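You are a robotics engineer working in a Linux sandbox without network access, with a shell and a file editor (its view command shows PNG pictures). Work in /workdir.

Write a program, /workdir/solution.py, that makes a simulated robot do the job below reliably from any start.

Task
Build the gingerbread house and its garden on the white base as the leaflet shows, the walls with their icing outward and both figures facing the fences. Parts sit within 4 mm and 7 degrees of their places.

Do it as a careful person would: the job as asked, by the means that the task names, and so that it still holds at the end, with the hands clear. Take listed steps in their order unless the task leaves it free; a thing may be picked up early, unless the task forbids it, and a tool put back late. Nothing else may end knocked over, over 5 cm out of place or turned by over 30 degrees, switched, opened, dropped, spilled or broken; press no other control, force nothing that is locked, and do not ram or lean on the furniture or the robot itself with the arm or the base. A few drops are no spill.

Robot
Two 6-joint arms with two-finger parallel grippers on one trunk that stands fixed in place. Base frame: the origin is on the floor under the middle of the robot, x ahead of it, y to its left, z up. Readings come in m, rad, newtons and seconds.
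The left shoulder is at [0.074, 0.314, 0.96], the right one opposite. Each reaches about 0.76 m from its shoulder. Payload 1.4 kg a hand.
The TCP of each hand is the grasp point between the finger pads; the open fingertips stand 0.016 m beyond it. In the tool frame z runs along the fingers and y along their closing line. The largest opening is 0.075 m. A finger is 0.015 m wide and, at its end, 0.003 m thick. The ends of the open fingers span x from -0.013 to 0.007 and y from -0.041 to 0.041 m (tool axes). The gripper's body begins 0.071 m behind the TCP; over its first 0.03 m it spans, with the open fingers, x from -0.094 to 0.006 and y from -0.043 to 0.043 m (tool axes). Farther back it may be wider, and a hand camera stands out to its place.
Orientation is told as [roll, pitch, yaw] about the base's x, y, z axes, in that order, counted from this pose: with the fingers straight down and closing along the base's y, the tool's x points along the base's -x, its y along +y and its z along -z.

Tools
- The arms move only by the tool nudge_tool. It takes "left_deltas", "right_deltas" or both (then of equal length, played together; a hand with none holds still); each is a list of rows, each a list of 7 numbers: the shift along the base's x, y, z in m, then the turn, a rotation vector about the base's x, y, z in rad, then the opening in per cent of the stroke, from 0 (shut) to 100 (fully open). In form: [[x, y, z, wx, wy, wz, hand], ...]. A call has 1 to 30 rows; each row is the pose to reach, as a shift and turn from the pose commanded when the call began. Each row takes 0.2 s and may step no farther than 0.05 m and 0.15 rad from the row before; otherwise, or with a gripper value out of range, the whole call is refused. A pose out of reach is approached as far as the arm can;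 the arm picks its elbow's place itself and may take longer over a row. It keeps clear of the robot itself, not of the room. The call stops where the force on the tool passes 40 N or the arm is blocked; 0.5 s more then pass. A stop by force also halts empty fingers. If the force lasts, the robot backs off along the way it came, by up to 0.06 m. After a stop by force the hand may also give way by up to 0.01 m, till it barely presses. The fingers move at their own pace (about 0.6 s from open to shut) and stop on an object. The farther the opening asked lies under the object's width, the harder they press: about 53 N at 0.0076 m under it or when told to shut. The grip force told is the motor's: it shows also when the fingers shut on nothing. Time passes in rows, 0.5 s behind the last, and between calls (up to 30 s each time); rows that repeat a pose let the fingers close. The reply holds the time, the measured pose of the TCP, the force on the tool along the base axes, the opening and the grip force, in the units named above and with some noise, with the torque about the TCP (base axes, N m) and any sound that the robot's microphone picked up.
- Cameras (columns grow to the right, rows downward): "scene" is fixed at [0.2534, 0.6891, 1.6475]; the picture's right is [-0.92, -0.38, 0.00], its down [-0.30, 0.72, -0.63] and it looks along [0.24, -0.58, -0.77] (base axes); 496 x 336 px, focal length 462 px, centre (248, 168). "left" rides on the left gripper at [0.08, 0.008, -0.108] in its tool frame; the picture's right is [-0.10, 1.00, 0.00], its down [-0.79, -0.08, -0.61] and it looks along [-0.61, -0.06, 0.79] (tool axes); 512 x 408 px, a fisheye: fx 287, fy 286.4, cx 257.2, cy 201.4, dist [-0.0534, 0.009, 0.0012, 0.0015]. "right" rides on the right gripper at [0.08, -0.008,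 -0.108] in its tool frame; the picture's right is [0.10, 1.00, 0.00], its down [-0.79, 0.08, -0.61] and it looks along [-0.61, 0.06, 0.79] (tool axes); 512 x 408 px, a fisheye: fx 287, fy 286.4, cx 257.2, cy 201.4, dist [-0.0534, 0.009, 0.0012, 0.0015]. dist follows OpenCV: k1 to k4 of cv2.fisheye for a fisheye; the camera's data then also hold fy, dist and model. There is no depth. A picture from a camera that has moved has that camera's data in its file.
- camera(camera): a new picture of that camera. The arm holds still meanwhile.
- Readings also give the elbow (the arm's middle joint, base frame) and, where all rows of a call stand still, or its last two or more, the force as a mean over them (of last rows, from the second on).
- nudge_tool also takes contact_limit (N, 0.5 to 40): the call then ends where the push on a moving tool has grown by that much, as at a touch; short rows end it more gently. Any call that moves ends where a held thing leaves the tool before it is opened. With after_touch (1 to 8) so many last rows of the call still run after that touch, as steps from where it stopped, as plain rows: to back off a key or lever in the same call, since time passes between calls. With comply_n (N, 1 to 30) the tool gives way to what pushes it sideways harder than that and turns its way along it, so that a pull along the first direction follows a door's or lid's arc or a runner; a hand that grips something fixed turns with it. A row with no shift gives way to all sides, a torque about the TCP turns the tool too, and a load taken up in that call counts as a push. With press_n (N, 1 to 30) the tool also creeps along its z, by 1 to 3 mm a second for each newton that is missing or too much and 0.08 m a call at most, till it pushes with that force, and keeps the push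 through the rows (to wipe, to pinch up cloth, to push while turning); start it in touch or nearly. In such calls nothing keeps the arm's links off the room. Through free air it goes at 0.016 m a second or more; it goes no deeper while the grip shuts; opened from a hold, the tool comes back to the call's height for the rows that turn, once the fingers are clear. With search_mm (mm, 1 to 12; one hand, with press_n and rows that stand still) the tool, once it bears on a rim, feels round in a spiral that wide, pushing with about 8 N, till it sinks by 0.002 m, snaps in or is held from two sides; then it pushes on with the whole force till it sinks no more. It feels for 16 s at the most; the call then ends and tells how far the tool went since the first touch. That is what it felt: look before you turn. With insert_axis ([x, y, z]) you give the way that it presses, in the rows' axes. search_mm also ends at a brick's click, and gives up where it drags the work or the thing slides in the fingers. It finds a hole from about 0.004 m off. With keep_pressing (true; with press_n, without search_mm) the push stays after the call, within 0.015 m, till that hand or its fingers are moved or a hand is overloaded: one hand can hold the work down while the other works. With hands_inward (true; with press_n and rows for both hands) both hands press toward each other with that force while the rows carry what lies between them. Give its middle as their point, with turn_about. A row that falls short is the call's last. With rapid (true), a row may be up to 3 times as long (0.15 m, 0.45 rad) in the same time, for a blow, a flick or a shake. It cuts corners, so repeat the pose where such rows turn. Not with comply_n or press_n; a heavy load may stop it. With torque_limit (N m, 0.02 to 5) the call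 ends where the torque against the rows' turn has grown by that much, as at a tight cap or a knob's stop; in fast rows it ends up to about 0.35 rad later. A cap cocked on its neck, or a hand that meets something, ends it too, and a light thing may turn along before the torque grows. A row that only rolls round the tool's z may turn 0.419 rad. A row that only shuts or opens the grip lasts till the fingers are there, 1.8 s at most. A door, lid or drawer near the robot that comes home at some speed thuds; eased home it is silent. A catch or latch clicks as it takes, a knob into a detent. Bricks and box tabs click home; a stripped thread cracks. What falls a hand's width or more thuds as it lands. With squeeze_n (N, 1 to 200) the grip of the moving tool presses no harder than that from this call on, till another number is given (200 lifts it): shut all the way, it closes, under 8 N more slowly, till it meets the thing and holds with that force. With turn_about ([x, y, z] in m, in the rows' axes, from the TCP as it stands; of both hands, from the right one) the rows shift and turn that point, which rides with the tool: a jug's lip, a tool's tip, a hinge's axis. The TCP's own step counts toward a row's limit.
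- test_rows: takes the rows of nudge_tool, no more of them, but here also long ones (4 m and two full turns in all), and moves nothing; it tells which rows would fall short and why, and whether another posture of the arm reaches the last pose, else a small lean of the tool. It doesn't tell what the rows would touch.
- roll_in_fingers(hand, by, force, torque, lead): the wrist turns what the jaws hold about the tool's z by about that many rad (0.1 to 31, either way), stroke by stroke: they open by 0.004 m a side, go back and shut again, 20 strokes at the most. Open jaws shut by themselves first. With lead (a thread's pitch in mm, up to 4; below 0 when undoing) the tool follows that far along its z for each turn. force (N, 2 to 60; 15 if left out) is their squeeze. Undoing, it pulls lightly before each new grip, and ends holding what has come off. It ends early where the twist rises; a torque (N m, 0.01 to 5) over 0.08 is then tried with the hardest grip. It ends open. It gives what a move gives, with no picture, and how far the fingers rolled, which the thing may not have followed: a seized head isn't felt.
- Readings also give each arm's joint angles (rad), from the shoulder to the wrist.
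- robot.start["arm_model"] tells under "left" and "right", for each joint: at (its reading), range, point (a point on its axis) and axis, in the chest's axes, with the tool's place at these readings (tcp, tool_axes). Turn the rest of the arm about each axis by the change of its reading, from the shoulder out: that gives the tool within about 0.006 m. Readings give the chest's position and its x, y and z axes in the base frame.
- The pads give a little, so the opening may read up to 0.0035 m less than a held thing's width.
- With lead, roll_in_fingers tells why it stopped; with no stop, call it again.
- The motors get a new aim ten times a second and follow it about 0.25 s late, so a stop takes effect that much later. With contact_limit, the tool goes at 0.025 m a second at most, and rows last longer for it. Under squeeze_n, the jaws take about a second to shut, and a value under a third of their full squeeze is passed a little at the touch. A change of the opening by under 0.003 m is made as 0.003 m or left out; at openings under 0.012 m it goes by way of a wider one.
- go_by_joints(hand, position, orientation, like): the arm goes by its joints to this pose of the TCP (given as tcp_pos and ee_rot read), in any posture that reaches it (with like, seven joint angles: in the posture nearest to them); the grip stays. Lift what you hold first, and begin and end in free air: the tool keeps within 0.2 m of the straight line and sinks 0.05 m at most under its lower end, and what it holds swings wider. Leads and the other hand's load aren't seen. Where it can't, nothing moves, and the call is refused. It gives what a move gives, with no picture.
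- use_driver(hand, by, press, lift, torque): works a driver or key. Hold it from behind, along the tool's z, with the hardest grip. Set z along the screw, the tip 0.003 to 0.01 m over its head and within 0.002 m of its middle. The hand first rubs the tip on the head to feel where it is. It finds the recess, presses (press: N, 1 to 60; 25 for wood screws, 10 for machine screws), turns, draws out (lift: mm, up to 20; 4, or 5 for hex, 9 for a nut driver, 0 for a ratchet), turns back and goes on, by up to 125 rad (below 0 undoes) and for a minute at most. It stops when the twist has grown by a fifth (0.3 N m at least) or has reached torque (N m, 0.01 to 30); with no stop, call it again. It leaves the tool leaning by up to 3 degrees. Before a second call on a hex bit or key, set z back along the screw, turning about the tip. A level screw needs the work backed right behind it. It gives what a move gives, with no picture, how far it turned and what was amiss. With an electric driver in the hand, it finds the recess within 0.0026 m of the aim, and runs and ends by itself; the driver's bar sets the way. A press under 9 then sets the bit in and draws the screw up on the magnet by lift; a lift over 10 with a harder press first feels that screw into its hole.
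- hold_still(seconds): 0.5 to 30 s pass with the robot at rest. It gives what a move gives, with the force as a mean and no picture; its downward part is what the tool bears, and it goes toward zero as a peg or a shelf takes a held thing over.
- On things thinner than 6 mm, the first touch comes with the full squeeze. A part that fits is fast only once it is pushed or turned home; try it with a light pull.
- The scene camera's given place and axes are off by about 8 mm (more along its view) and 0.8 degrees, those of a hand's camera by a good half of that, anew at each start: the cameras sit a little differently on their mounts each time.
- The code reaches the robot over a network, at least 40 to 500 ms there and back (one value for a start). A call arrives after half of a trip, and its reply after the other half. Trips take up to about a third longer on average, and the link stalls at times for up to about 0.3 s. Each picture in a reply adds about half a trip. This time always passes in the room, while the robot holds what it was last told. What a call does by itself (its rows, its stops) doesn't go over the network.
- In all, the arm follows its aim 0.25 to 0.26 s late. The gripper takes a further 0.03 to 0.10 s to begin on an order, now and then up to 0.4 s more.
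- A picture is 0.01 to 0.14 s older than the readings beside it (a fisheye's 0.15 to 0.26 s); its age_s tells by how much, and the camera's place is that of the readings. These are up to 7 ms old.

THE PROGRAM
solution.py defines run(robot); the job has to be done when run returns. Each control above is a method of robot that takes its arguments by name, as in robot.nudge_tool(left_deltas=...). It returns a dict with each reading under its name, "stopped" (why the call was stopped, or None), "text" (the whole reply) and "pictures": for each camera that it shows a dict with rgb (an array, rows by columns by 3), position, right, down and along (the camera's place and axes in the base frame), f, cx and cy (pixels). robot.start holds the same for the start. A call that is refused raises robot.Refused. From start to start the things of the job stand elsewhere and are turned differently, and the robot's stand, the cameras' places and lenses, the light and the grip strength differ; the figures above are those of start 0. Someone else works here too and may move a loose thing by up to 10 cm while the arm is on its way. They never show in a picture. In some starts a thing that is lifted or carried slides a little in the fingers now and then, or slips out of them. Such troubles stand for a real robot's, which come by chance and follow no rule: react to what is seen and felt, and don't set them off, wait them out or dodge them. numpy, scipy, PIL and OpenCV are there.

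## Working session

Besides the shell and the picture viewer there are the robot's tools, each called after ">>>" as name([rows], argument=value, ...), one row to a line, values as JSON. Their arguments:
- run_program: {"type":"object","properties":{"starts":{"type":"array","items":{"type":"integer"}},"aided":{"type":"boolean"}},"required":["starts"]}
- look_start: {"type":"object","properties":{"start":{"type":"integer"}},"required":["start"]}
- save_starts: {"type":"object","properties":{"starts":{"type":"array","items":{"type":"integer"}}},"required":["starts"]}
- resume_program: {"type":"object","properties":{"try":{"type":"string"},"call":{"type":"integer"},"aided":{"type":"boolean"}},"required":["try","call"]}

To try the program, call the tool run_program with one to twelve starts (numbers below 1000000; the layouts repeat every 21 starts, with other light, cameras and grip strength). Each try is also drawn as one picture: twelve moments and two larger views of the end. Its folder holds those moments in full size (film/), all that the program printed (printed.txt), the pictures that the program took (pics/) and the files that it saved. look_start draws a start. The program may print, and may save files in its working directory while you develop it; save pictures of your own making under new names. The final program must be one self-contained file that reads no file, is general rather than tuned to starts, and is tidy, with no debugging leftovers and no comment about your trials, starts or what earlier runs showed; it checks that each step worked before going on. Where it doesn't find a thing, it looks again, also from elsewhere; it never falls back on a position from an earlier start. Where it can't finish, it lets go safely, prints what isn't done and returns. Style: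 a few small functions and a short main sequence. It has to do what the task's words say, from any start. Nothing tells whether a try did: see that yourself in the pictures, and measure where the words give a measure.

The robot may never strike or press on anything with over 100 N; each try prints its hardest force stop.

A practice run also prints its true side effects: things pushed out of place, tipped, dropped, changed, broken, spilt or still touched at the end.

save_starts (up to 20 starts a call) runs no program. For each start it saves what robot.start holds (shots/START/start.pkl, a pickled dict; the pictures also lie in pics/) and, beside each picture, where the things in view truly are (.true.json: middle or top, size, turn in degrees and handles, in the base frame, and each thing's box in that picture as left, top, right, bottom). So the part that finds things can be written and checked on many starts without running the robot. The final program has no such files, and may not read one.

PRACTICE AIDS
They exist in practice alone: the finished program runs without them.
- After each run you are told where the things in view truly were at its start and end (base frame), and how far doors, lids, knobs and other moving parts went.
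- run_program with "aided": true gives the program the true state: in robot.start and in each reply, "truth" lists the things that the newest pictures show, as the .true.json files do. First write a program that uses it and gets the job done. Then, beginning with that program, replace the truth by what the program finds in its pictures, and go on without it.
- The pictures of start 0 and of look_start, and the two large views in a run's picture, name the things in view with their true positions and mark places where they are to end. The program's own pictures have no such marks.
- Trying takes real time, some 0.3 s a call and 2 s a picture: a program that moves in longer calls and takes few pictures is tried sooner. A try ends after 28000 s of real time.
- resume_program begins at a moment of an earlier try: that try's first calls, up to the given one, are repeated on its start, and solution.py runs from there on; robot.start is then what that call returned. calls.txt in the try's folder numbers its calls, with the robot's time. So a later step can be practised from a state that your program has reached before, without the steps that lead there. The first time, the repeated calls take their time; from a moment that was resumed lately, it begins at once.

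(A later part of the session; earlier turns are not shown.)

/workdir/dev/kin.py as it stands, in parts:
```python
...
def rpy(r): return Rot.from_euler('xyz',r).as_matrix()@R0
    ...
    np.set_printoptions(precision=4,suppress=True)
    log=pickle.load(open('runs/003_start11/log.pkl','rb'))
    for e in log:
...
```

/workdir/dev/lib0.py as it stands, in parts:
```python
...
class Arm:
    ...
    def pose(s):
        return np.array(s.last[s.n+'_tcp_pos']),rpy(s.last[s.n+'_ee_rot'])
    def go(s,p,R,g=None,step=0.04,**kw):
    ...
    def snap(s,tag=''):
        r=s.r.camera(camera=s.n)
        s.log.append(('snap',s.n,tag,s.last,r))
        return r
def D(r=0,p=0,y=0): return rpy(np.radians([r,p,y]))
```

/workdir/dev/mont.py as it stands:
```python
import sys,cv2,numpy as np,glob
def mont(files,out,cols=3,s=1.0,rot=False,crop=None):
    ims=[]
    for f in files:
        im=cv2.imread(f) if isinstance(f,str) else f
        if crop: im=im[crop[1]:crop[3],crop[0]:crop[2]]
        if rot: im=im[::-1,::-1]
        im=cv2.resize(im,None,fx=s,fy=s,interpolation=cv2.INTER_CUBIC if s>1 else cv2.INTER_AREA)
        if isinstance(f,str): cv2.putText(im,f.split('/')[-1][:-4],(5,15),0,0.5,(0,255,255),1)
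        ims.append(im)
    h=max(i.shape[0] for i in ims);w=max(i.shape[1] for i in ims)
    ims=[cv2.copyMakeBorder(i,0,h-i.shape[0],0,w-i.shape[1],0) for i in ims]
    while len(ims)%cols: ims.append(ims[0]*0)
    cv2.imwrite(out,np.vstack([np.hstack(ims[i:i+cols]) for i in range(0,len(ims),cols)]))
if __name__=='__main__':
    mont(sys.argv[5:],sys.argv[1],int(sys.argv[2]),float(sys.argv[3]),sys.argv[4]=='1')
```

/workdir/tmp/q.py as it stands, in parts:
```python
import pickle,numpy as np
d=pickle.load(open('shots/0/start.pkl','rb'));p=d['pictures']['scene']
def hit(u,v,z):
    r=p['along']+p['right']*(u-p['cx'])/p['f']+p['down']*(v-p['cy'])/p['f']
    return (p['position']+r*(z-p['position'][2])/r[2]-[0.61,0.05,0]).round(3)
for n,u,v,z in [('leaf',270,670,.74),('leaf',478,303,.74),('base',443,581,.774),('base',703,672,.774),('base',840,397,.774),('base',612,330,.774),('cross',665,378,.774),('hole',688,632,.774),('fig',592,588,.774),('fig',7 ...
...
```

View /workdir/tmp/m.png

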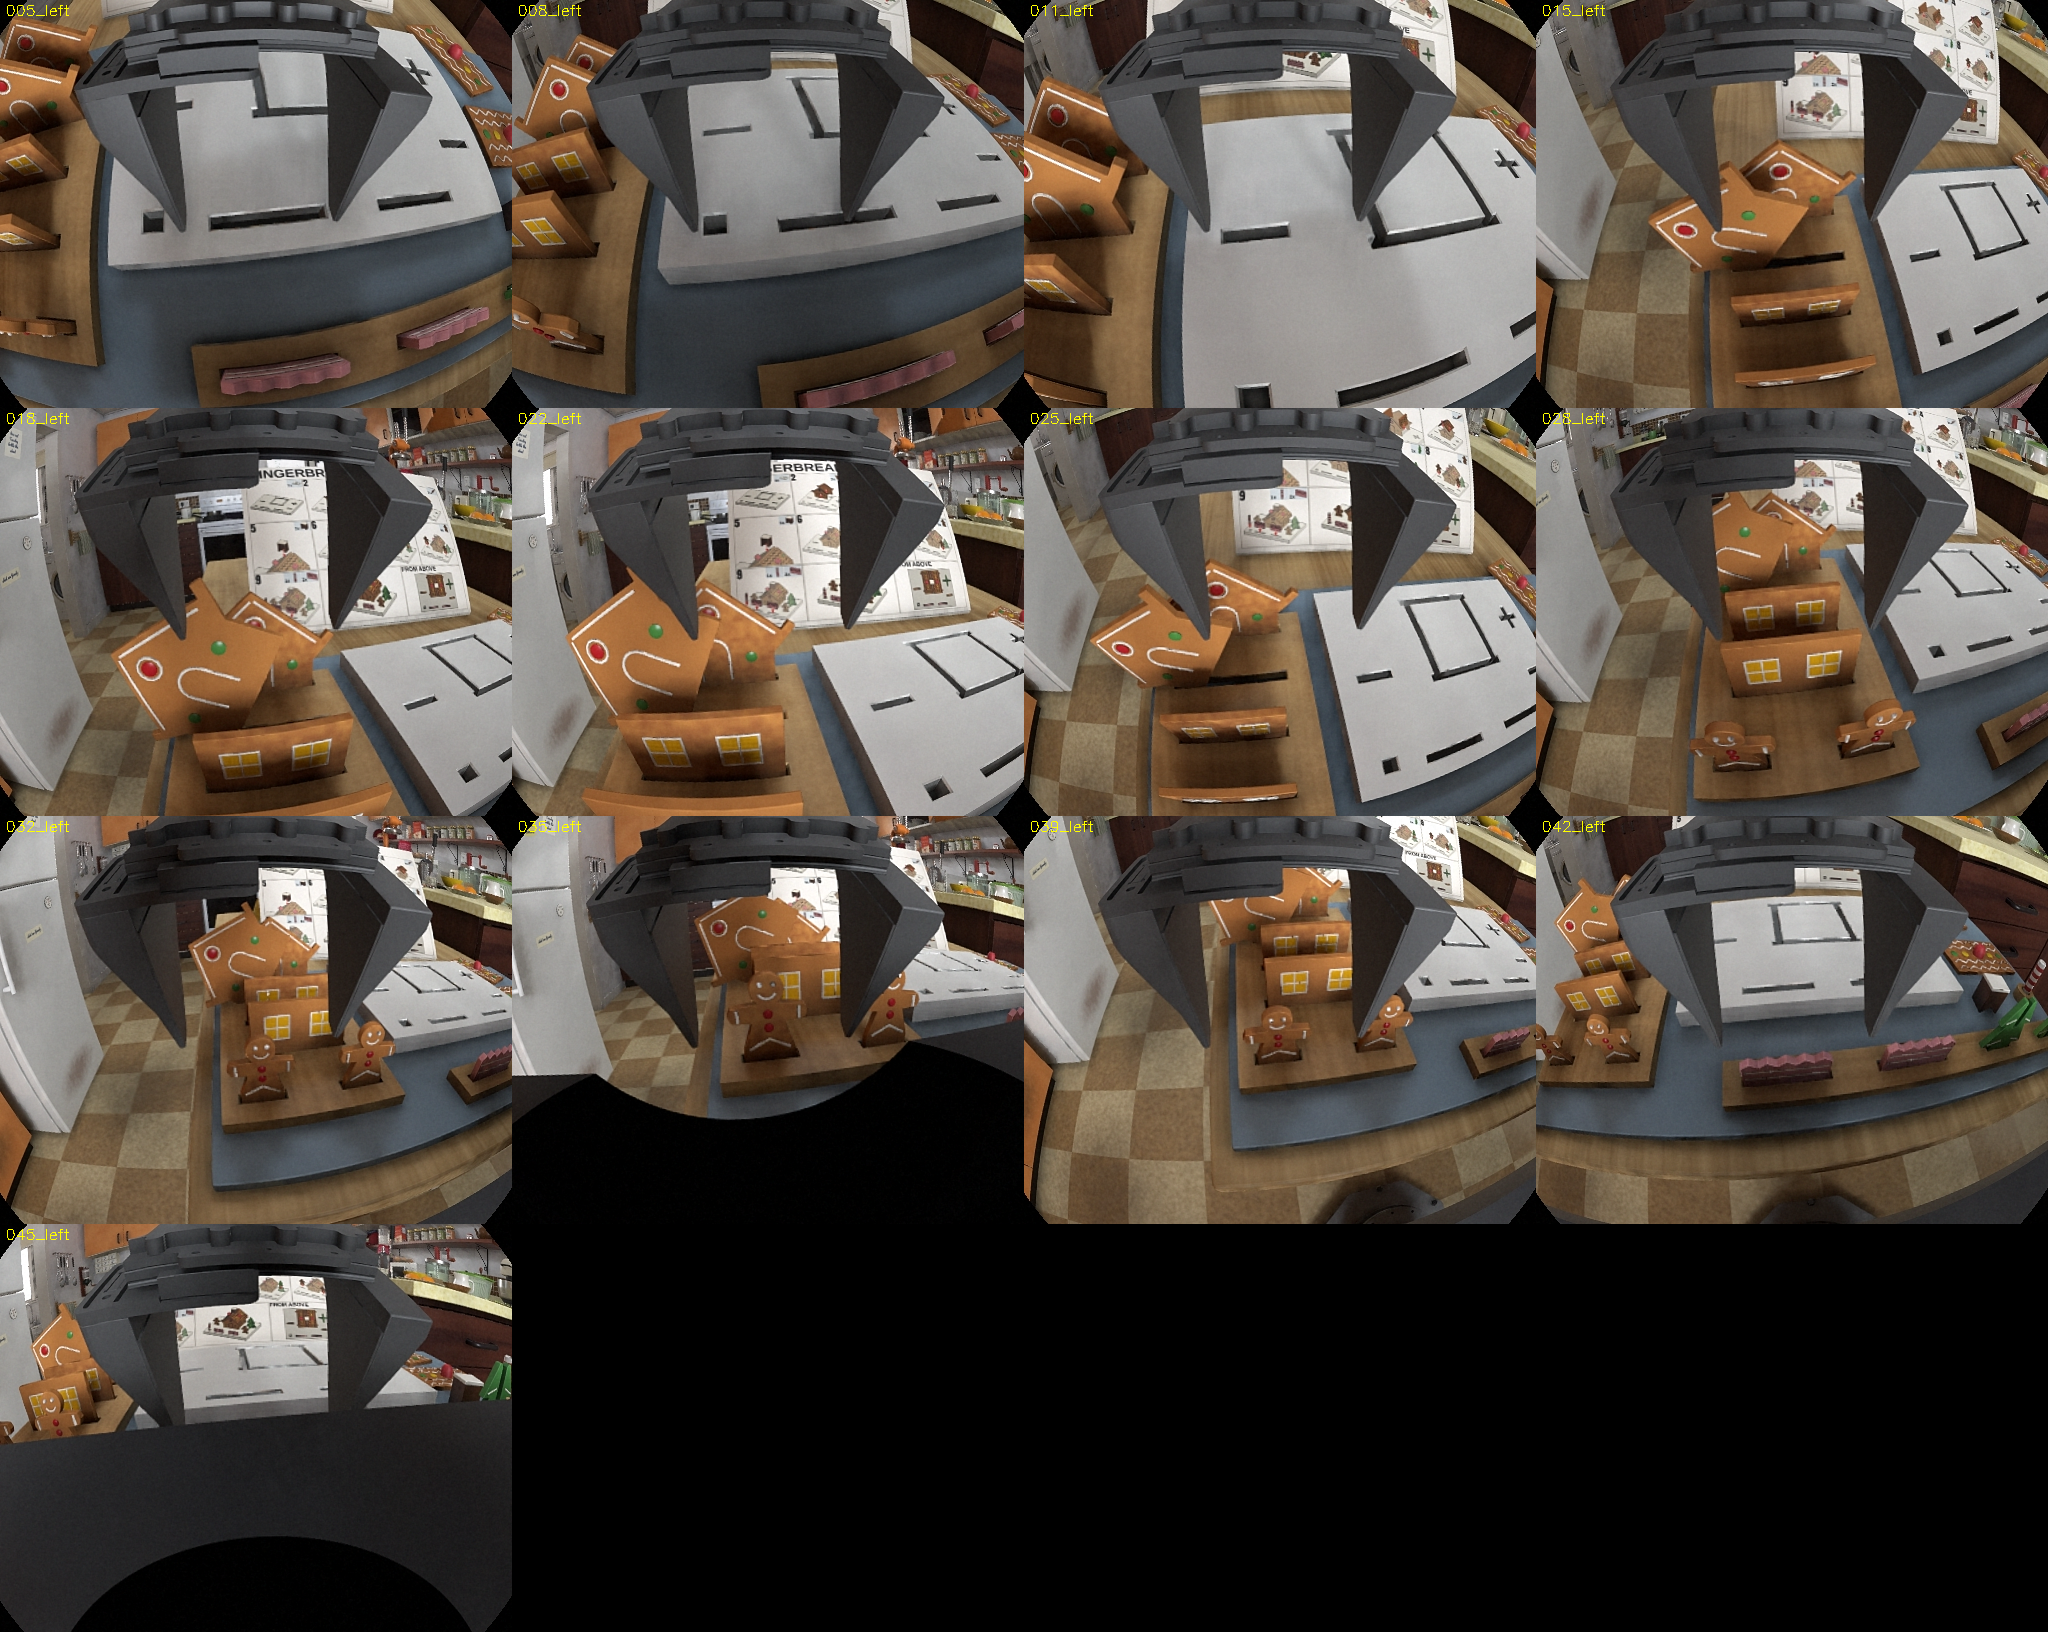

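View /workdir/tmp/m2.png

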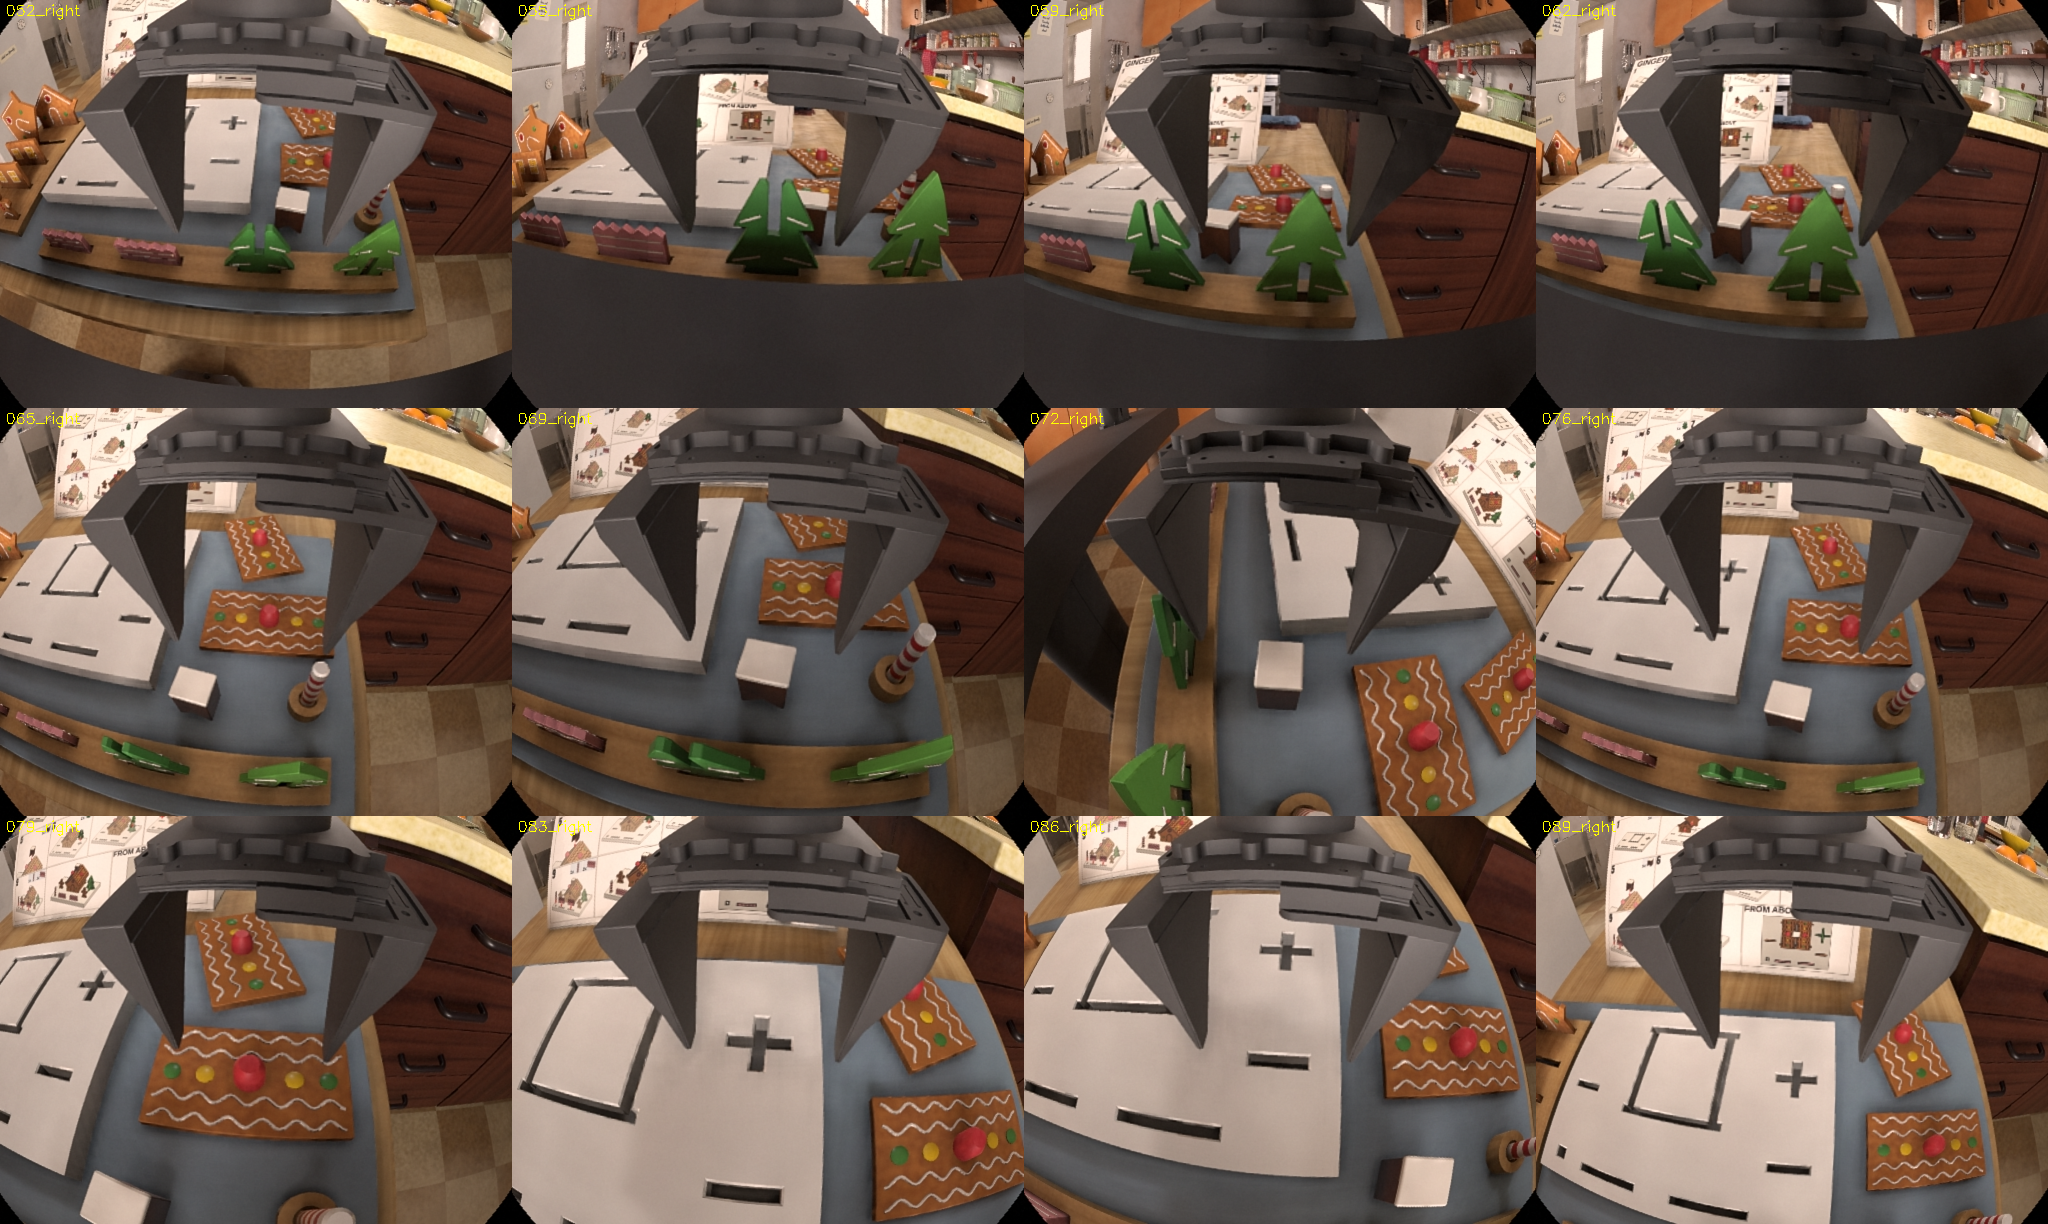

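```bash
cd /workdir; cat > dev/vis0.py <<'E'
import numpy as np, cv2, pickle
from scipy.spatial.transform import Rotation as Rot
from scipy.optimize import least_squares
np.set_printoptions(precision=4,suppress=True,linewidth=160)
class Cam:
    def __init__(s,p):
        s.p=np.array(p['position'],float);s.R=np.array([p['right'],p['down'],p['along']]).T
        u,_,vt=np.linalg.svd(s.R);s.R=u@vt
        s.f=np.array([p['f'],p.get('fy',p['f'])]);s.c=np.array([p['cx'],p['cy']]);s.k=p.get('dist');s.rgb=p['rgb'];s.fish=p.get('model')=='fisheye'
    def proj(s,X):
        v=(np.asarray(X)-s.p)@s.R
        if not s.fish: return v[...,:2]/v[...,2:]*s.f+s.c
        r=np.hypot(v[...,0],v[...,1])+1e-12;t=np.arctan2(r,v[...,2]);t2=t*t
        td=t*(1+t2*(s.k[0]+t2*(s.k[1]+t2*(s.k[2]+t2*s.k[3]))))
        return v[...,:2]*(td/r)[...,None]*s.f+s.c
    def ray(s,uv):
        m=(np.asarray(uv,float)-s.c)/s.f;td=np.linalg.norm(m,axis=-1)+1e-12;t=td.copy()
        if not s.fish:
            v=np.concatenate([m,np.ones(m.shape[:-1]+(1,))],-1);return (v/np.linalg.norm(v,axis=-1,keepdims=True))@s.R.T
        for _ in range(8):
            t2=t*t;t=td/(1+t2*(s.k[0]+t2*(s.k[1]+t2*(s.k[2]+t2*s.k[3]))))
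        return np.concatenate([m*(np.sin(t)/td)[...,None],np.cos(t)[...,None]],-1)@s.R.T
    def moved(s,d):
        import copy
        c=copy.copy(s);c.p=s.p+d[:3];c.R=Rot.from_rotvec(d[3:6]).as_matrix()@s.R;return c
    def rect(s,o,a,b,ra,rb,res):
        A,B=np.meshgrid(np.arange(ra[0],ra[1],res),np.arange(rb[0],rb[1],res))
        uv=s.proj(np.array(o)+A[...,None]*np.array(a)+B[...,None]*np.array(b)).astype(np.float32)
        return cv2.remap(s.rgb,uv[...,0],uv[...,1],cv2.INTER_CUBIC)
def grid(im,ra,rb,res,step=0.01):
    im=im.copy();ov=im.copy()
    for v in np.arange(np.ceil(ra[0]/step)*step,ra[1],step):
        x=int(round((v-ra[0])/res));cv2.line(ov,(x,0),(x,im.shape[0]),(0,255,255),1);cv2.putText(im,'%d'%round(v*1000),(x+2,12),0,0.4,(0,0,255),1)
    for v in np.arange(np.ceil(rb[0]/step)*step,rb[1],step):
        y=int(round((v-rb[0])/res));cv2.line(ov,(0,y),(im.shape[1],y),(0,255,255),1);cv2.putText(im,'%d'%round(v*1000),(2,y-2),0,0.4,(0,0,255),1)
    return cv2.addWeighted(im,0.75,ov,0.25,0)
def save(n,im): cv2.imwrite(n,np.ascontiguousarray(im[...,::-1]))
def snaps(run):
    log=pickle.load(open(run+'/log.pkl','rb'))
    return [(e[1],Cam(e[4]['pictures'][e[1]]),e[3]) for e in log if e[0]=='snap']
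def edgefit(cam,segs,iters=(14,10,6,4,3,2,2),mask=None,w=(0.01,0.06),show=None):
    g=cv2.GaussianBlur(cam.rgb.astype(np.float32).mean(2),(0,0),0.7)
    P=[];T=[];S=[]
    for a,b,pol in segs:
        a=np.array(a);b=np.array(b);n=max(2,int(np.linalg.norm(b-a)/0.004))
        for t in (np.arange(n)+0.5)/n: P.append(a+(b-a)*t);T.append((b-a)/np.linalg.norm(b-a));S.append(pol)
    P=np.array(P);T=np.array(T);S=np.array(S);d=np.zeros(6)
    for rng in iters:
        c=cam.moved(d);uv=c.proj(P);t=c.proj(P+T*1e-4)-uv;t/=np.linalg.norm(t,axis=1,keepdims=True);n=np.c_[t[:,1],-t[:,0]]
        o=np.arange(-rng-1,rng+1.01,0.25);q=(uv[:,None]+n[:,None]*o[None,:,None]).astype(np.float32)
        pr=cv2.remap(g,q[...,0],q[...,1],cv2.INTER_LINEAR);gr=(pr[:,4:]-pr[:,:-4]);gr=np.where(S[:,None]==0,abs(gr),gr*S[:,None]);oo=o[2:-2]
        i=gr.argmax(1);ok=(gr.max(1)>8)&(uv[:,0]>5)&(uv[:,0]<506)&(uv[:,1]>5)&(uv[:,1]<402)
        if mask is not None: ok&=mask[np.clip(uv[:,1],0,407).astype(int),np.clip(uv[:,0],0,511).astype(int)]==0
        m=uv+n*oo[i][:,None]
        f=lambda x:np.r_[((cam.moved(x).proj(P[ok])-m[ok])*n[ok]).sum(1),x[:3]/w[0],x[3:]/w[1]]
        r=least_squares(f,d,loss='cauchy',f_scale=max(0.4,rng/4));d=r.x
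    return cam.moved(d),d,np.median(abs(r.fun[:-6])),ok.sum()
E
cat > tmp/a.py <<'E'
import sys;sys.path.insert(0,'dev')
from vis0 import *
from mont import mont
S=snaps('runs/006_start11');o=np.array([0.46,0,0.774])
C=[o+[x,y,0] for x,y in ((-.11,-.15),(.11,-.15),(.11,.15),(-.11,.15))]
ims=[]
for i in (3,6,13,17,20,24):
    n,c,r=S[i]
    ims.append(grid(c.rect(o,[0,-1,0],[-1,0,0],(-.18,.18),(-.14,.14),0.0006),(-.18,.18),(-.14,.14),0.0006,0.05)[...,::-1].copy())
mont(ims,'tmp/m.png',3)
E
python3 tmp/a.py
```

```text
(no output)
```

View /workdir/tmp/m.png

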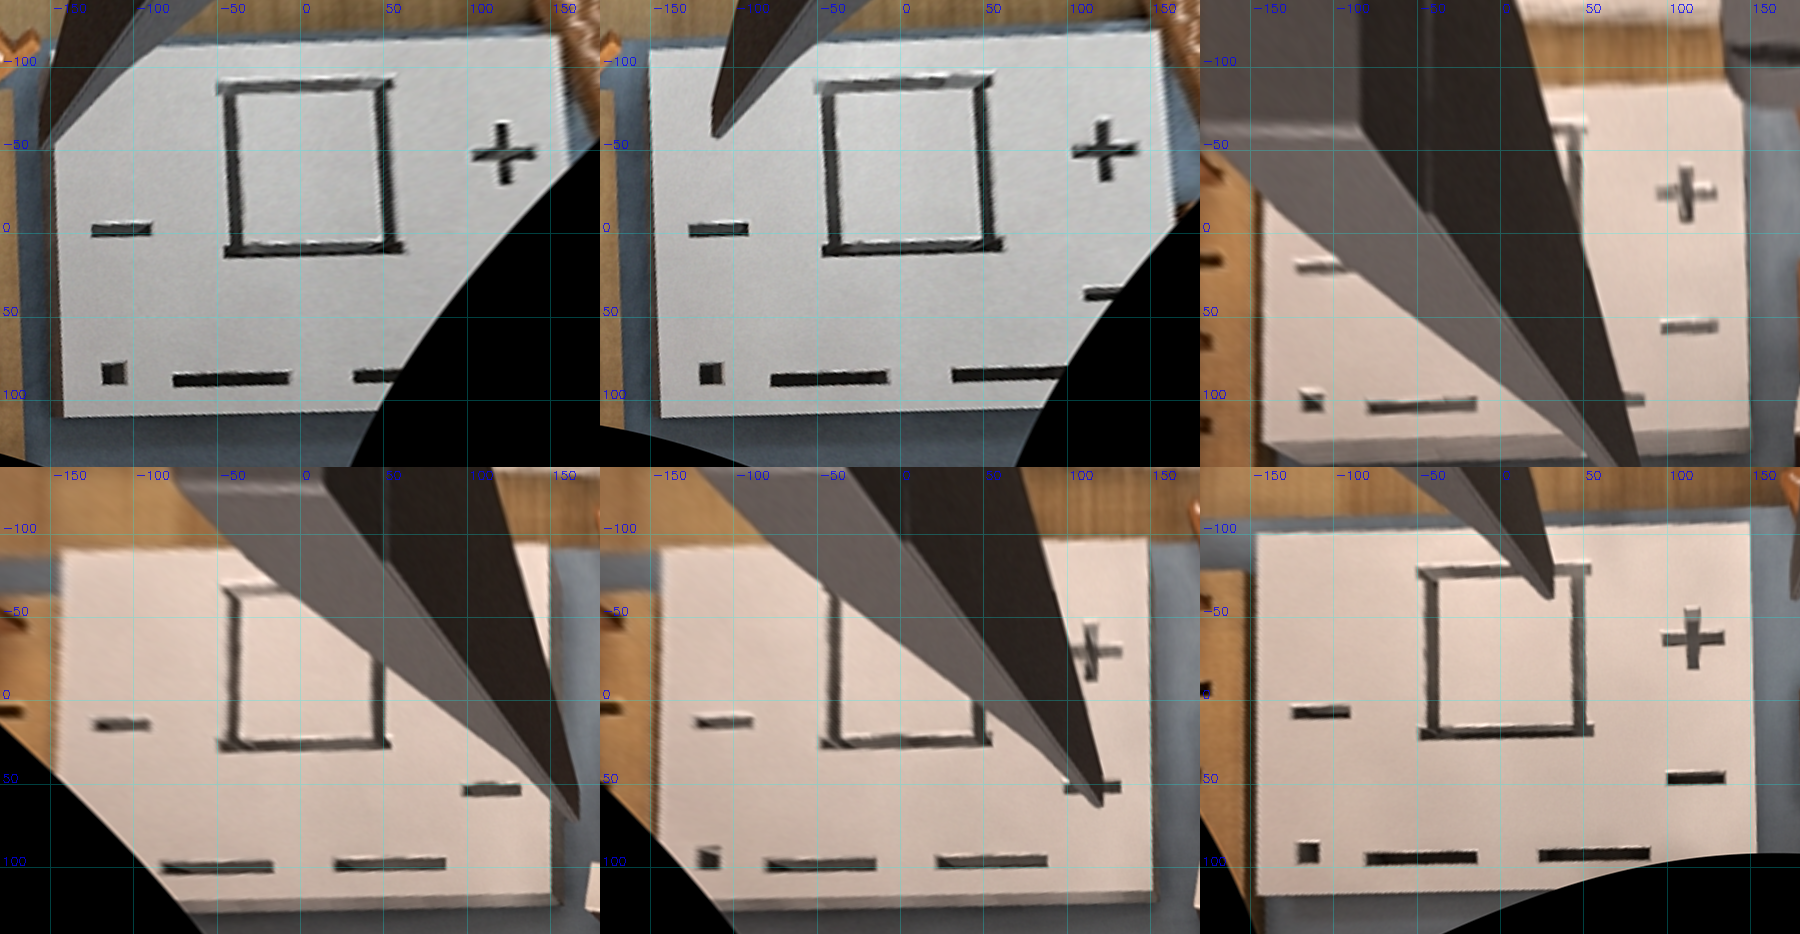

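```bash
cd /workdir; cat > tmp/a.py <<'E'
import sys;sys.path.insert(0,'dev')
from vis0 import *
from mont import mont
S=snaps('runs/006_start11');o=np.array([0.46,0,0.774])
def box(x,y,a,b,pol):
    C=[o+[x+i*a/2,y+j*b/2,0] for i,j in ((-1,-1),(1,-1),(1,1),(-1,1))]
    return [(C[i],C[(i+1)%4],pol) for i in range(4)]
segs=box(0,0,.22,.3,1)
def manual(c,pairs):
    # pairs: true (x,y) -> seen in nominal rectification (x,y)
    X=np.array([o+[a[0],a[1],0] for a,b in pairs]);uv=c.proj(np.array([o+[b[0],b[1],0] for a,b in pairs]))
    d=least_squares(lambda x:np.r_[(c.moved(x).proj(X)-uv).ravel(),x[:3]/0.01,x[3:]/0.06],np.zeros(6)).x
    return c.moved(d),d
px=lambda u,v,i:(-( (v-467*(i//3))*0.0006-0.14),-((u-600*(i%3))*0.0006-0.18))
M={24:[((.11,.15),px(1257,534,5)),((.11,-.15),px(1749,522,5)),((-.11,.15),px(1259,894,5)),((-.11,-.15),px(1758,886,5))],
   20:[((.11,.15),px(661,546,4)),((.11,-.15),px(1147,539,4)),((-.11,.15),px(660,897,4)),((-.11,-.15),px(1154,891,4))],
   6:[((.11,.15),px(649,46,1)),((.11,-.15),px(1158,30,1)),((-.11,.15),px(661,417,1)),((-.11,-.15),px(1190,404,1))]}
ims=[]
for i in (24,6):
    n,c,r=S[i]
    c,d=manual(c,M[i]);print(d)
    c,d,e,k=edgefit(c,segs,(3,2,2),w=(1,1));print(d,e,k)
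    ims.append(grid(c.rect(o,[0,-1,0],[-1,0,0],(-.16,.16),(-.12,.12),0.00032),(-.16,.16),(-.12,.12),0.00032,0.01)[...,::-1].copy())
mont(ims,'tmp/m.png',2)
E
python3 tmp/a.py
```

```text
[-0.0019  0.0023 -0.0005  0.0061 -0.0152 -0.0198]
[-0.0015  0.0011  0.0001 -0.0048 -0.0042 -0.0018] 0.23379211181587706 208
[-0.0054  0.0018 -0.008   0.0095 -0.0298 -0.0254]
[-0.0012 -0.0009  0.0006  0.0036 -0.0057  0.0002] 0.24461913449720527 197
```

View /workdir/tmp/m.png

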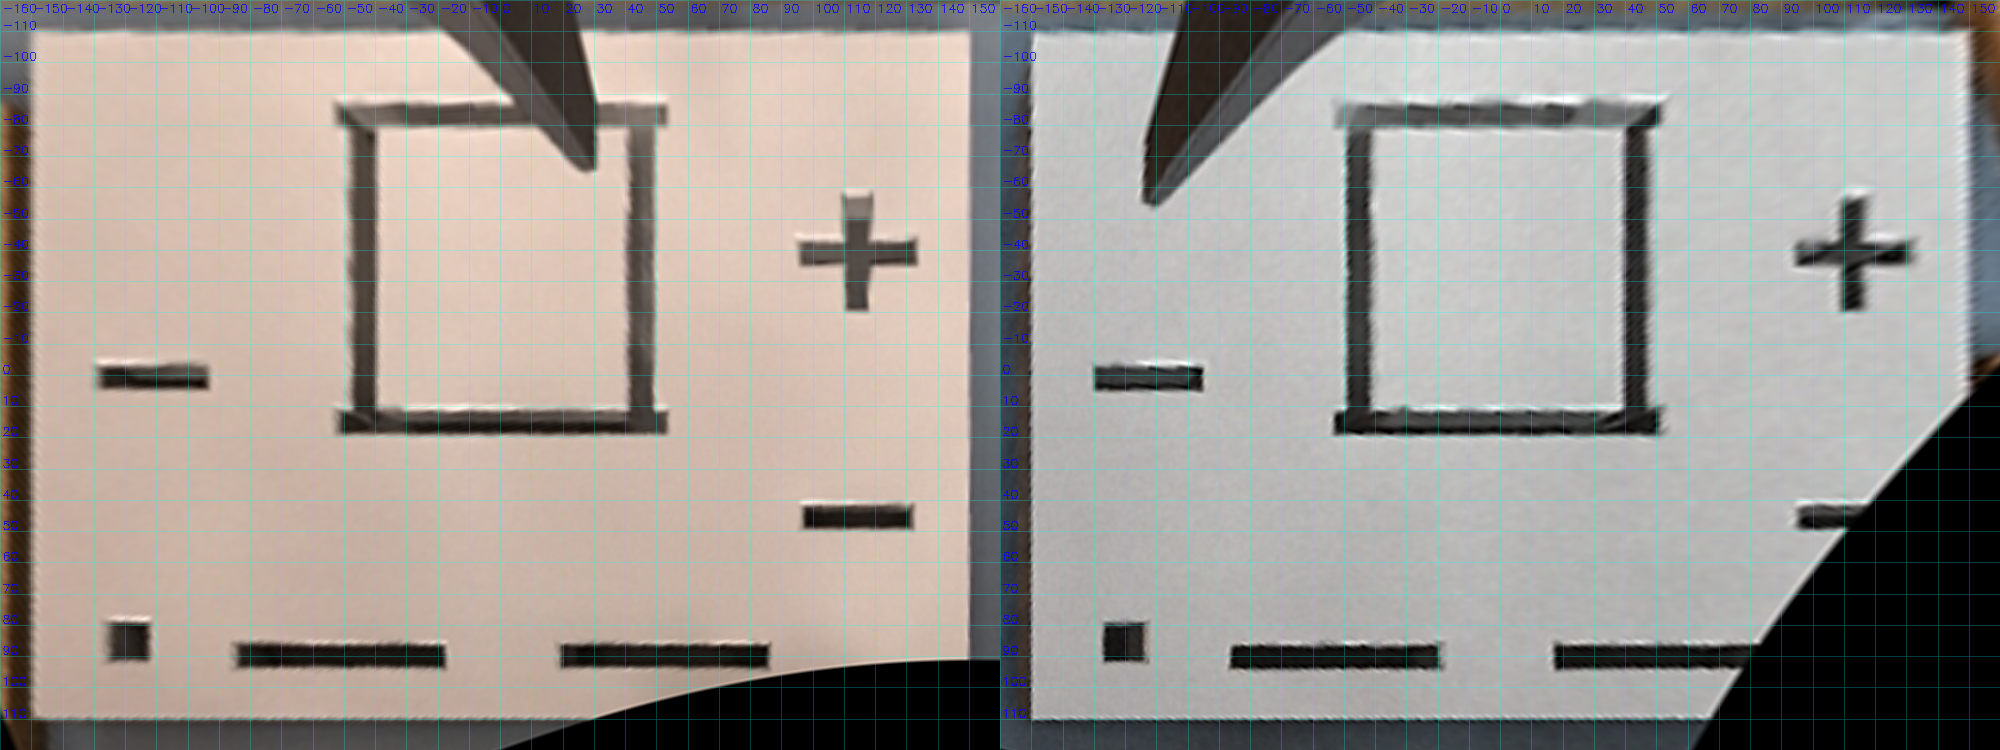

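```bash
cd /workdir; cat >> dev/vis0.py <<'E'
SLOTS=[(0.0845,0,0.008,0.106),(-0.0145,0,0.008,0.106),(0.035,0.0445,0.099,0.008),(0.035,-0.0445,0.099,0.008),(0.04,-0.114,0.008,0.038),(0.04,-0.114,0.038,0.008),
 (0,0.112,0.008,0.036),(-0.045,-0.114,0.008,0.036),(-0.09,0.052,0.008,0.068),(-0.09,-0.052,0.008,0.068),(-0.085,0.12,0.0135,0.0135)]
def box(o,x,y,a,b,pol):
    C=[o+[x+i*a/2,y+j*b/2,0] for i,j in ((-1,-1),(1,-1),(1,1),(-1,1))]
    return [(C[i],C[(i+1)%4],pol) for i in range(4)]
def basesegs(o):
    s=box(o,0,0,.22,.3,1)
    for k in SLOTS: s+=box(o,*k,-1)
    return s
def fingermask(name):
    m=np.zeros((408,512),np.uint8)
    P=np.array([(60,408),(75,315),(165,182),(182,182),(190,335),(325,332),(322,165),(335,165),(442,310),(440,408)])
    if name=='right': P=np.array([(70,408),(72,290),(180,158),(192,158),(192,332),(326,332),(326,170),(340,170),(435,310),(440,408)])
    cv2.fillPoly(m,[P],1);return cv2.dilate(m,np.ones((5,5)))
def basefit(c,o,mask):
    res=0.002;ra=(-.2,.2);rb=(-.16,.16)
    g=c.rect(o,[0,1,0],[1,0,0],ra,rb,res).astype(np.float32).min(2)
    import copy;c2=copy.copy(c);c2.rgb=(1-mask).astype(np.float32);v=c2.rect(o,[0,1,0],[1,0,0],ra,rb,res)>0.99
    g=np.where(v,g-np.median(g[v])*0.8,0).astype(np.float32)
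    T=np.full((130,170),-1,np.float32);T[10:120,10:160]=0.3
    for x,y,a,b in SLOTS: T[int(65+(x-a/2)/res+.5):int(65+(x+b*0+a/2)/res+.5),int(85+(y-b/2)/res+.5):int(85+(y+b/2)/res+.5)]=-3
    best=None
    for a in np.arange(-4,4.1,1):
      for s in (0.94,0.97,1,1.03,1.06):
        Tt=cv2.warpAffine(T,cv2.getRotationMatrix2D((84.5,64.5),a,s),(170,130),borderValue=-1)
        r=cv2.matchTemplate(g,Tt,cv2.TM_CCORR);_,m,_,l=cv2.minMaxLoc(r)
        if best is None or m>best[0]: best=(m,a,s,l)
    m,a,s,l=best;M=cv2.getRotationMatrix2D((0,0),a,s)[:,:2]
    P=np.array([(y,x) for x in(-.1,0,.1) for y in(-.14,0,.14)]);Q=P@M.T+(np.array(l)-15)*res
    X=o+np.c_[P[:,1],P[:,0],0*P[:,0]];uv=c.proj(o+np.c_[Q[:,1],Q[:,0],0*P[:,0]])
    d=least_squares(lambda x:np.r_[(c.moved(x).proj(X)-uv).ravel()*0.2,x[:3]/0.01,x[3:]/0.06],np.zeros(6)).x
    c1,d2,e,k=edgefit(c.moved(d),basesegs(o),(8,6,4,3,2,2),mask,w=(0.02,0.1))
    return c1,np.r_[c1.p-c.p,Rot.from_matrix(c1.R@c.R.T).as_rotvec()],e,k
E
cat > tmp/a.py <<'E'
import sys;sys.path.insert(0,'dev')
from vis0 import *
from mont import mont
S=snaps('runs/006_start11')+snaps('runs/003_start11')[-2:];o=np.array([0.46,0,0.774])
F=[]
for i,(n,c,r) in enumerate(S):
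    c1,d,e,k=basefit(c,o,fingermask(n));print(i,n,d,round(e,2),k);F.append(c1)
pickle.dump(F,open('tmp/F.pkl','wb'))
E
python3 tmp/a.py
```

```text
0 left [-0.009   0.0016 -0.0093  0.0038 -0.0498 -0.0259] 0.26 276
1 left [-0.0064  0.0008 -0.0075  0.0054 -0.0357 -0.0148] 0.31 319
2 left [-0.0053  0.0001 -0.0061  0.009  -0.0288 -0.025 ] 0.26 345
3 left [-0.0035  0.0031 -0.004   0.0098 -0.026  -0.0227] 0.25 487
4 left [-0.0009  0.005  -0.0011  0.0182 -0.0179 -0.014 ] 0.26 355
5 left [-0.0013  0.0042 -0.001   0.0152 -0.0219 -0.0122] 0.25 422
6 left [-0.0045  0.0009 -0.0041  0.0158 -0.027  -0.0264] 0.25 547
7 left [-0.0054  0.0033 -0.0017  0.0185 -0.0266 -0.0219] 0.25 438
8 left [-0.0059  0.0055 -0.0006  0.0229 -0.0269 -0.0132] 0.25 478
9 left [-0.007   0.005  -0.0014  0.0209 -0.0278 -0.0058] 0.45 387
10 left [-0.0089  0.0032 -0.0011  0.0271 -0.0311 -0.0139] 0.25 370
11 left [-0.0063 -0.0001 -0.0086  0.     -0.0435 -0.0192] 0.27 370
12 left [ 0.0613  0.0588 -0.0185 -0.1034  0.0053 -0.1934] 0.85 270
13 right [-0.0029  0.0032  0.0002  0.0047 -0.0232 -0.0262] 0.26 359
14 right [-0.0041  0.0054  0.0019  0.014  -0.0178 -0.024 ] 0.26 353
15 right [-0.0069  0.0064  0.0035  0.0019 -0.0273 -0.032 ] 0.26 398
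16 right [-0.0068  0.0058  0.0041  0.0016 -0.0257 -0.0309] 0.26 387
17 right [-0.0035  0.0023  0.0032 -0.0075 -0.0241 -0.0227] 0.25 416
18 right [-0.0023  0.0011  0.0036 -0.0033 -0.0173 -0.0261] 0.27 373
19 right [-0.0016  0.0006  0.0021  0.0086 -0.0174 -0.0174] 0.39 206
20 right [-0.0024  0.0034  0.0037 -0.005  -0.0172 -0.0213] 0.25 461
21 right [-0.0012  0.0005  0.0029 -0.0057 -0.016  -0.0177] 0.29 299
22 right [-0.0008  0.001   0.0018 -0.0042 -0.0086 -0.0261] 0.28 335
23 right [-0.0015  0.0029  0.0007 -0.0074 -0.0129 -0.0222] 0.26 394
24 right [-0.0024  0.0053  0.0018 -0.0054 -0.0153 -0.022 ] 0.26 558
25 left [-0.0025  0.0015 -0.0048  0.0174 -0.0209 -0.0271] 0.25 541
26 left [-0.0053  0.0036 -0.0015  0.0216 -0.026  -0.0184] 0.25 504
```

```bash
cd /workdir; cat > tmp/b.py <<'E'
import sys;sys.path.insert(0,'dev')
from vis0 import *
from mont import mont
F=pickle.load(open('tmp/F.pkl','rb'));o=np.array([0.46,0,0.752])
ims=[]
def R(i,x,y,ra,rb,res):
    ims.append(grid(F[i].rect(o+[x-0.0035,y,0],[0,-1,0],[0,0,-1],ra,rb,res),ra,rb,res,0.01)[...,::-1].copy())
R(26,0.02,0.245,(-.08,.08),(-.12,0.0),0.00018)
R(25,0.02,0.245,(-.08,.08),(-.12,0.0),0.00018)
mont(ims,'tmp/m.png',2);ims=[]
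R(9,-0.15,0.287,(-.04,.04),(-.1,0.0),0.00016)
R(14,-0.18,-0.165,(-.04,.04),(-.1,0.0),0.00016)
R(15,-0.18,-0.268,(-.04,.04),(-.1,0.0),0.00016)
R(11,-0.18,0.055,(-.04,.04),(-.1,0.0),0.00016)
mont(ims,'tmp/m2.png',4)
E
python3 tmp/b.py
```

```text
(no output)
```

View /workdir/tmp/m.png

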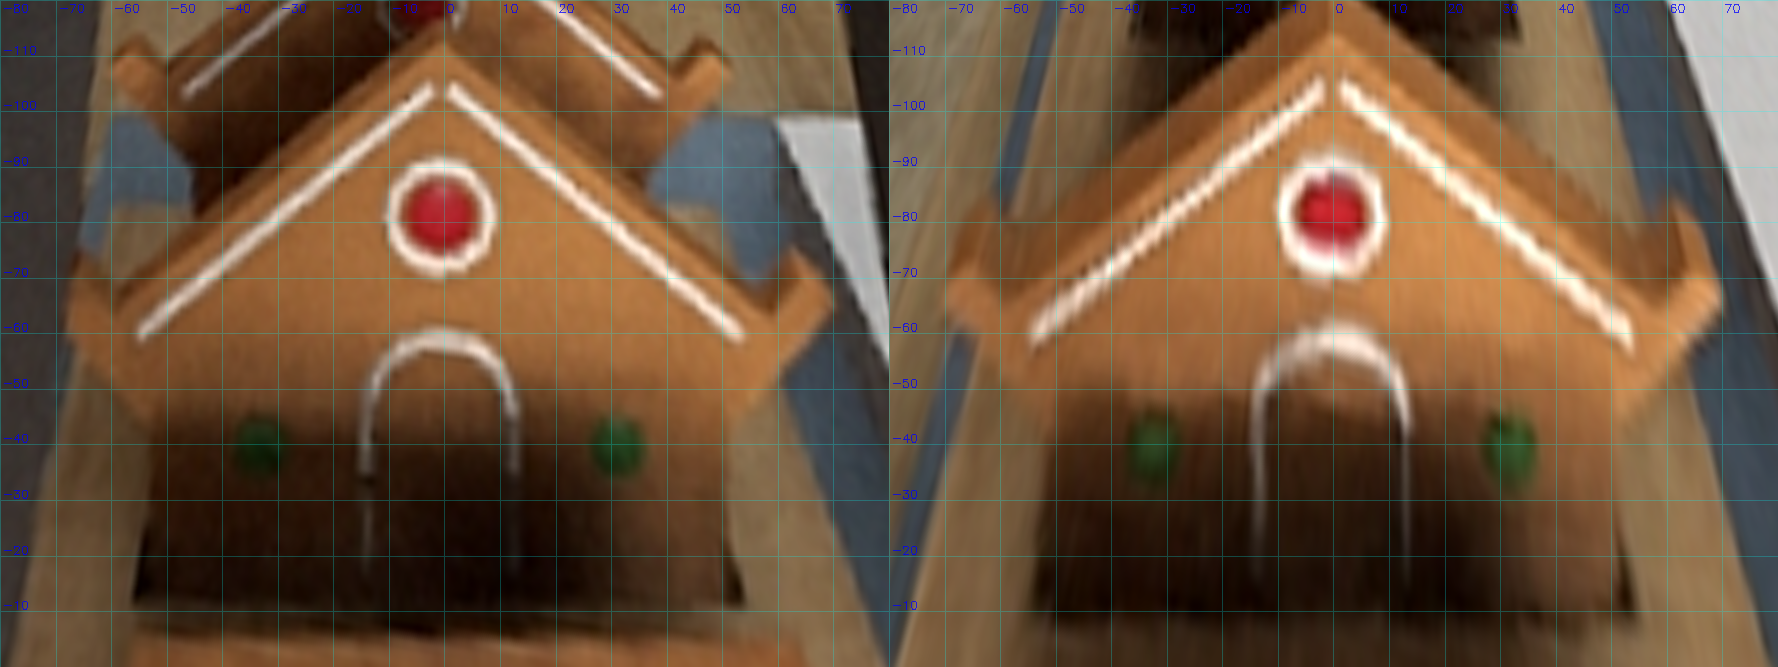

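View /workdir/tmp/m2.png

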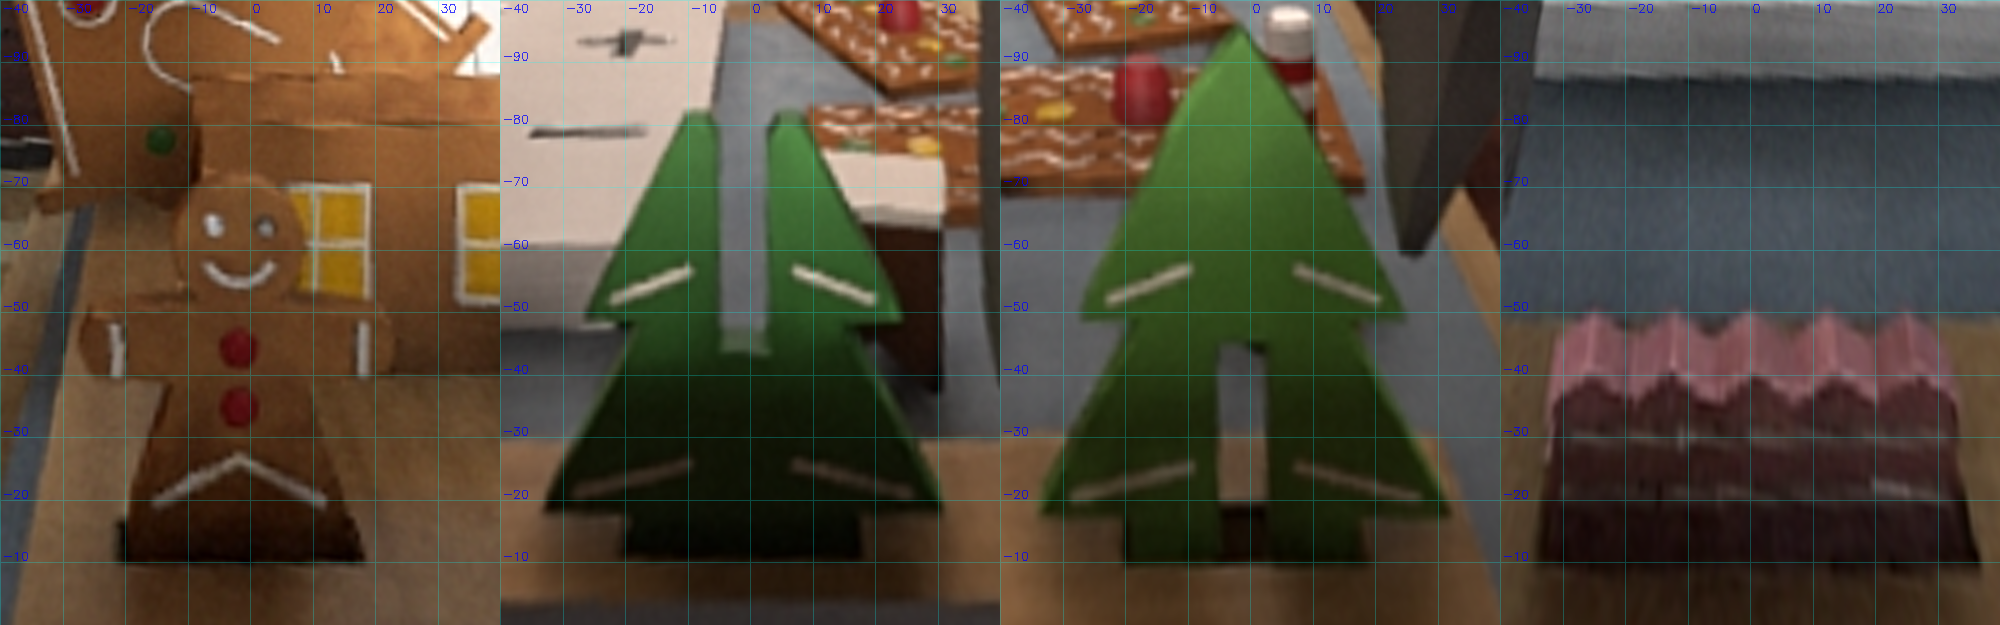

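```bash
cd /workdir; cat > solution.py <<'E'
import sys,time; sys.path.insert(0,'/workdir/dev')
from lib0 import *
def run(robot):
    log=[]
    L=Arm(robot,'left',log);R=Arm(robot,'right',log)
    r=R.go([0.27,-0.4,1.0],D())
    L.go([0.35,0.15,0.95],D(0,-20,0))
    L.go([0.50,0.03,0.83],D(-20,-30,0))
    def step(rows,tag,snap=False):
        t=time.time()
        r=robot.nudge_tool(left_deltas=[list(x)+[0]*(6-len(x))+[100] for x in rows]);L.last=r
        log.append(('step','left',rows,r))
        t1=time.time()
        if snap: L.snap(tag)
        print(tag,np.round((np.array(r['left_tcp_pos'])-p0)*1000,1),np.round(Rot.from_matrix(rpy(r['left_ee_rot'])@Ra.T).as_rotvec()*1000),r['left_wrist_force'],r['clock'],round(t1-t,2),round(time.time()-t1,2))
    p0,Ra=L.pose();print(p0)
    step([[0,0,0]],'zero',True);step([[0,0,0]]*3,'zero')
    for ax in range(3):
        for sg in (1,-1):
            for i in range(6):
                d=np.zeros(3);d[ax]=0.002*sg
                step([d],f'{ax} {sg}',i in(2,5))
    for a in (0.003,0.006,0.01):
      for tgt in ([0.004,0,0],[-0.004,0,0],[0,0.004,0],[0,-0.004,0]):
        rows=[np.array(tgt)+a*(1-k/12)*np.array([np.cos(k*np.pi/2),np.sin(k*np.pi/2),np.cos(k*np.pi/2)*0.5]) for k in range(13)]
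        step(rows,f'dither {a} {tgt}',a==0.01)
    pickle.dump(log,open('log.pkl','wb'))
E
```

```text
(no output)
```

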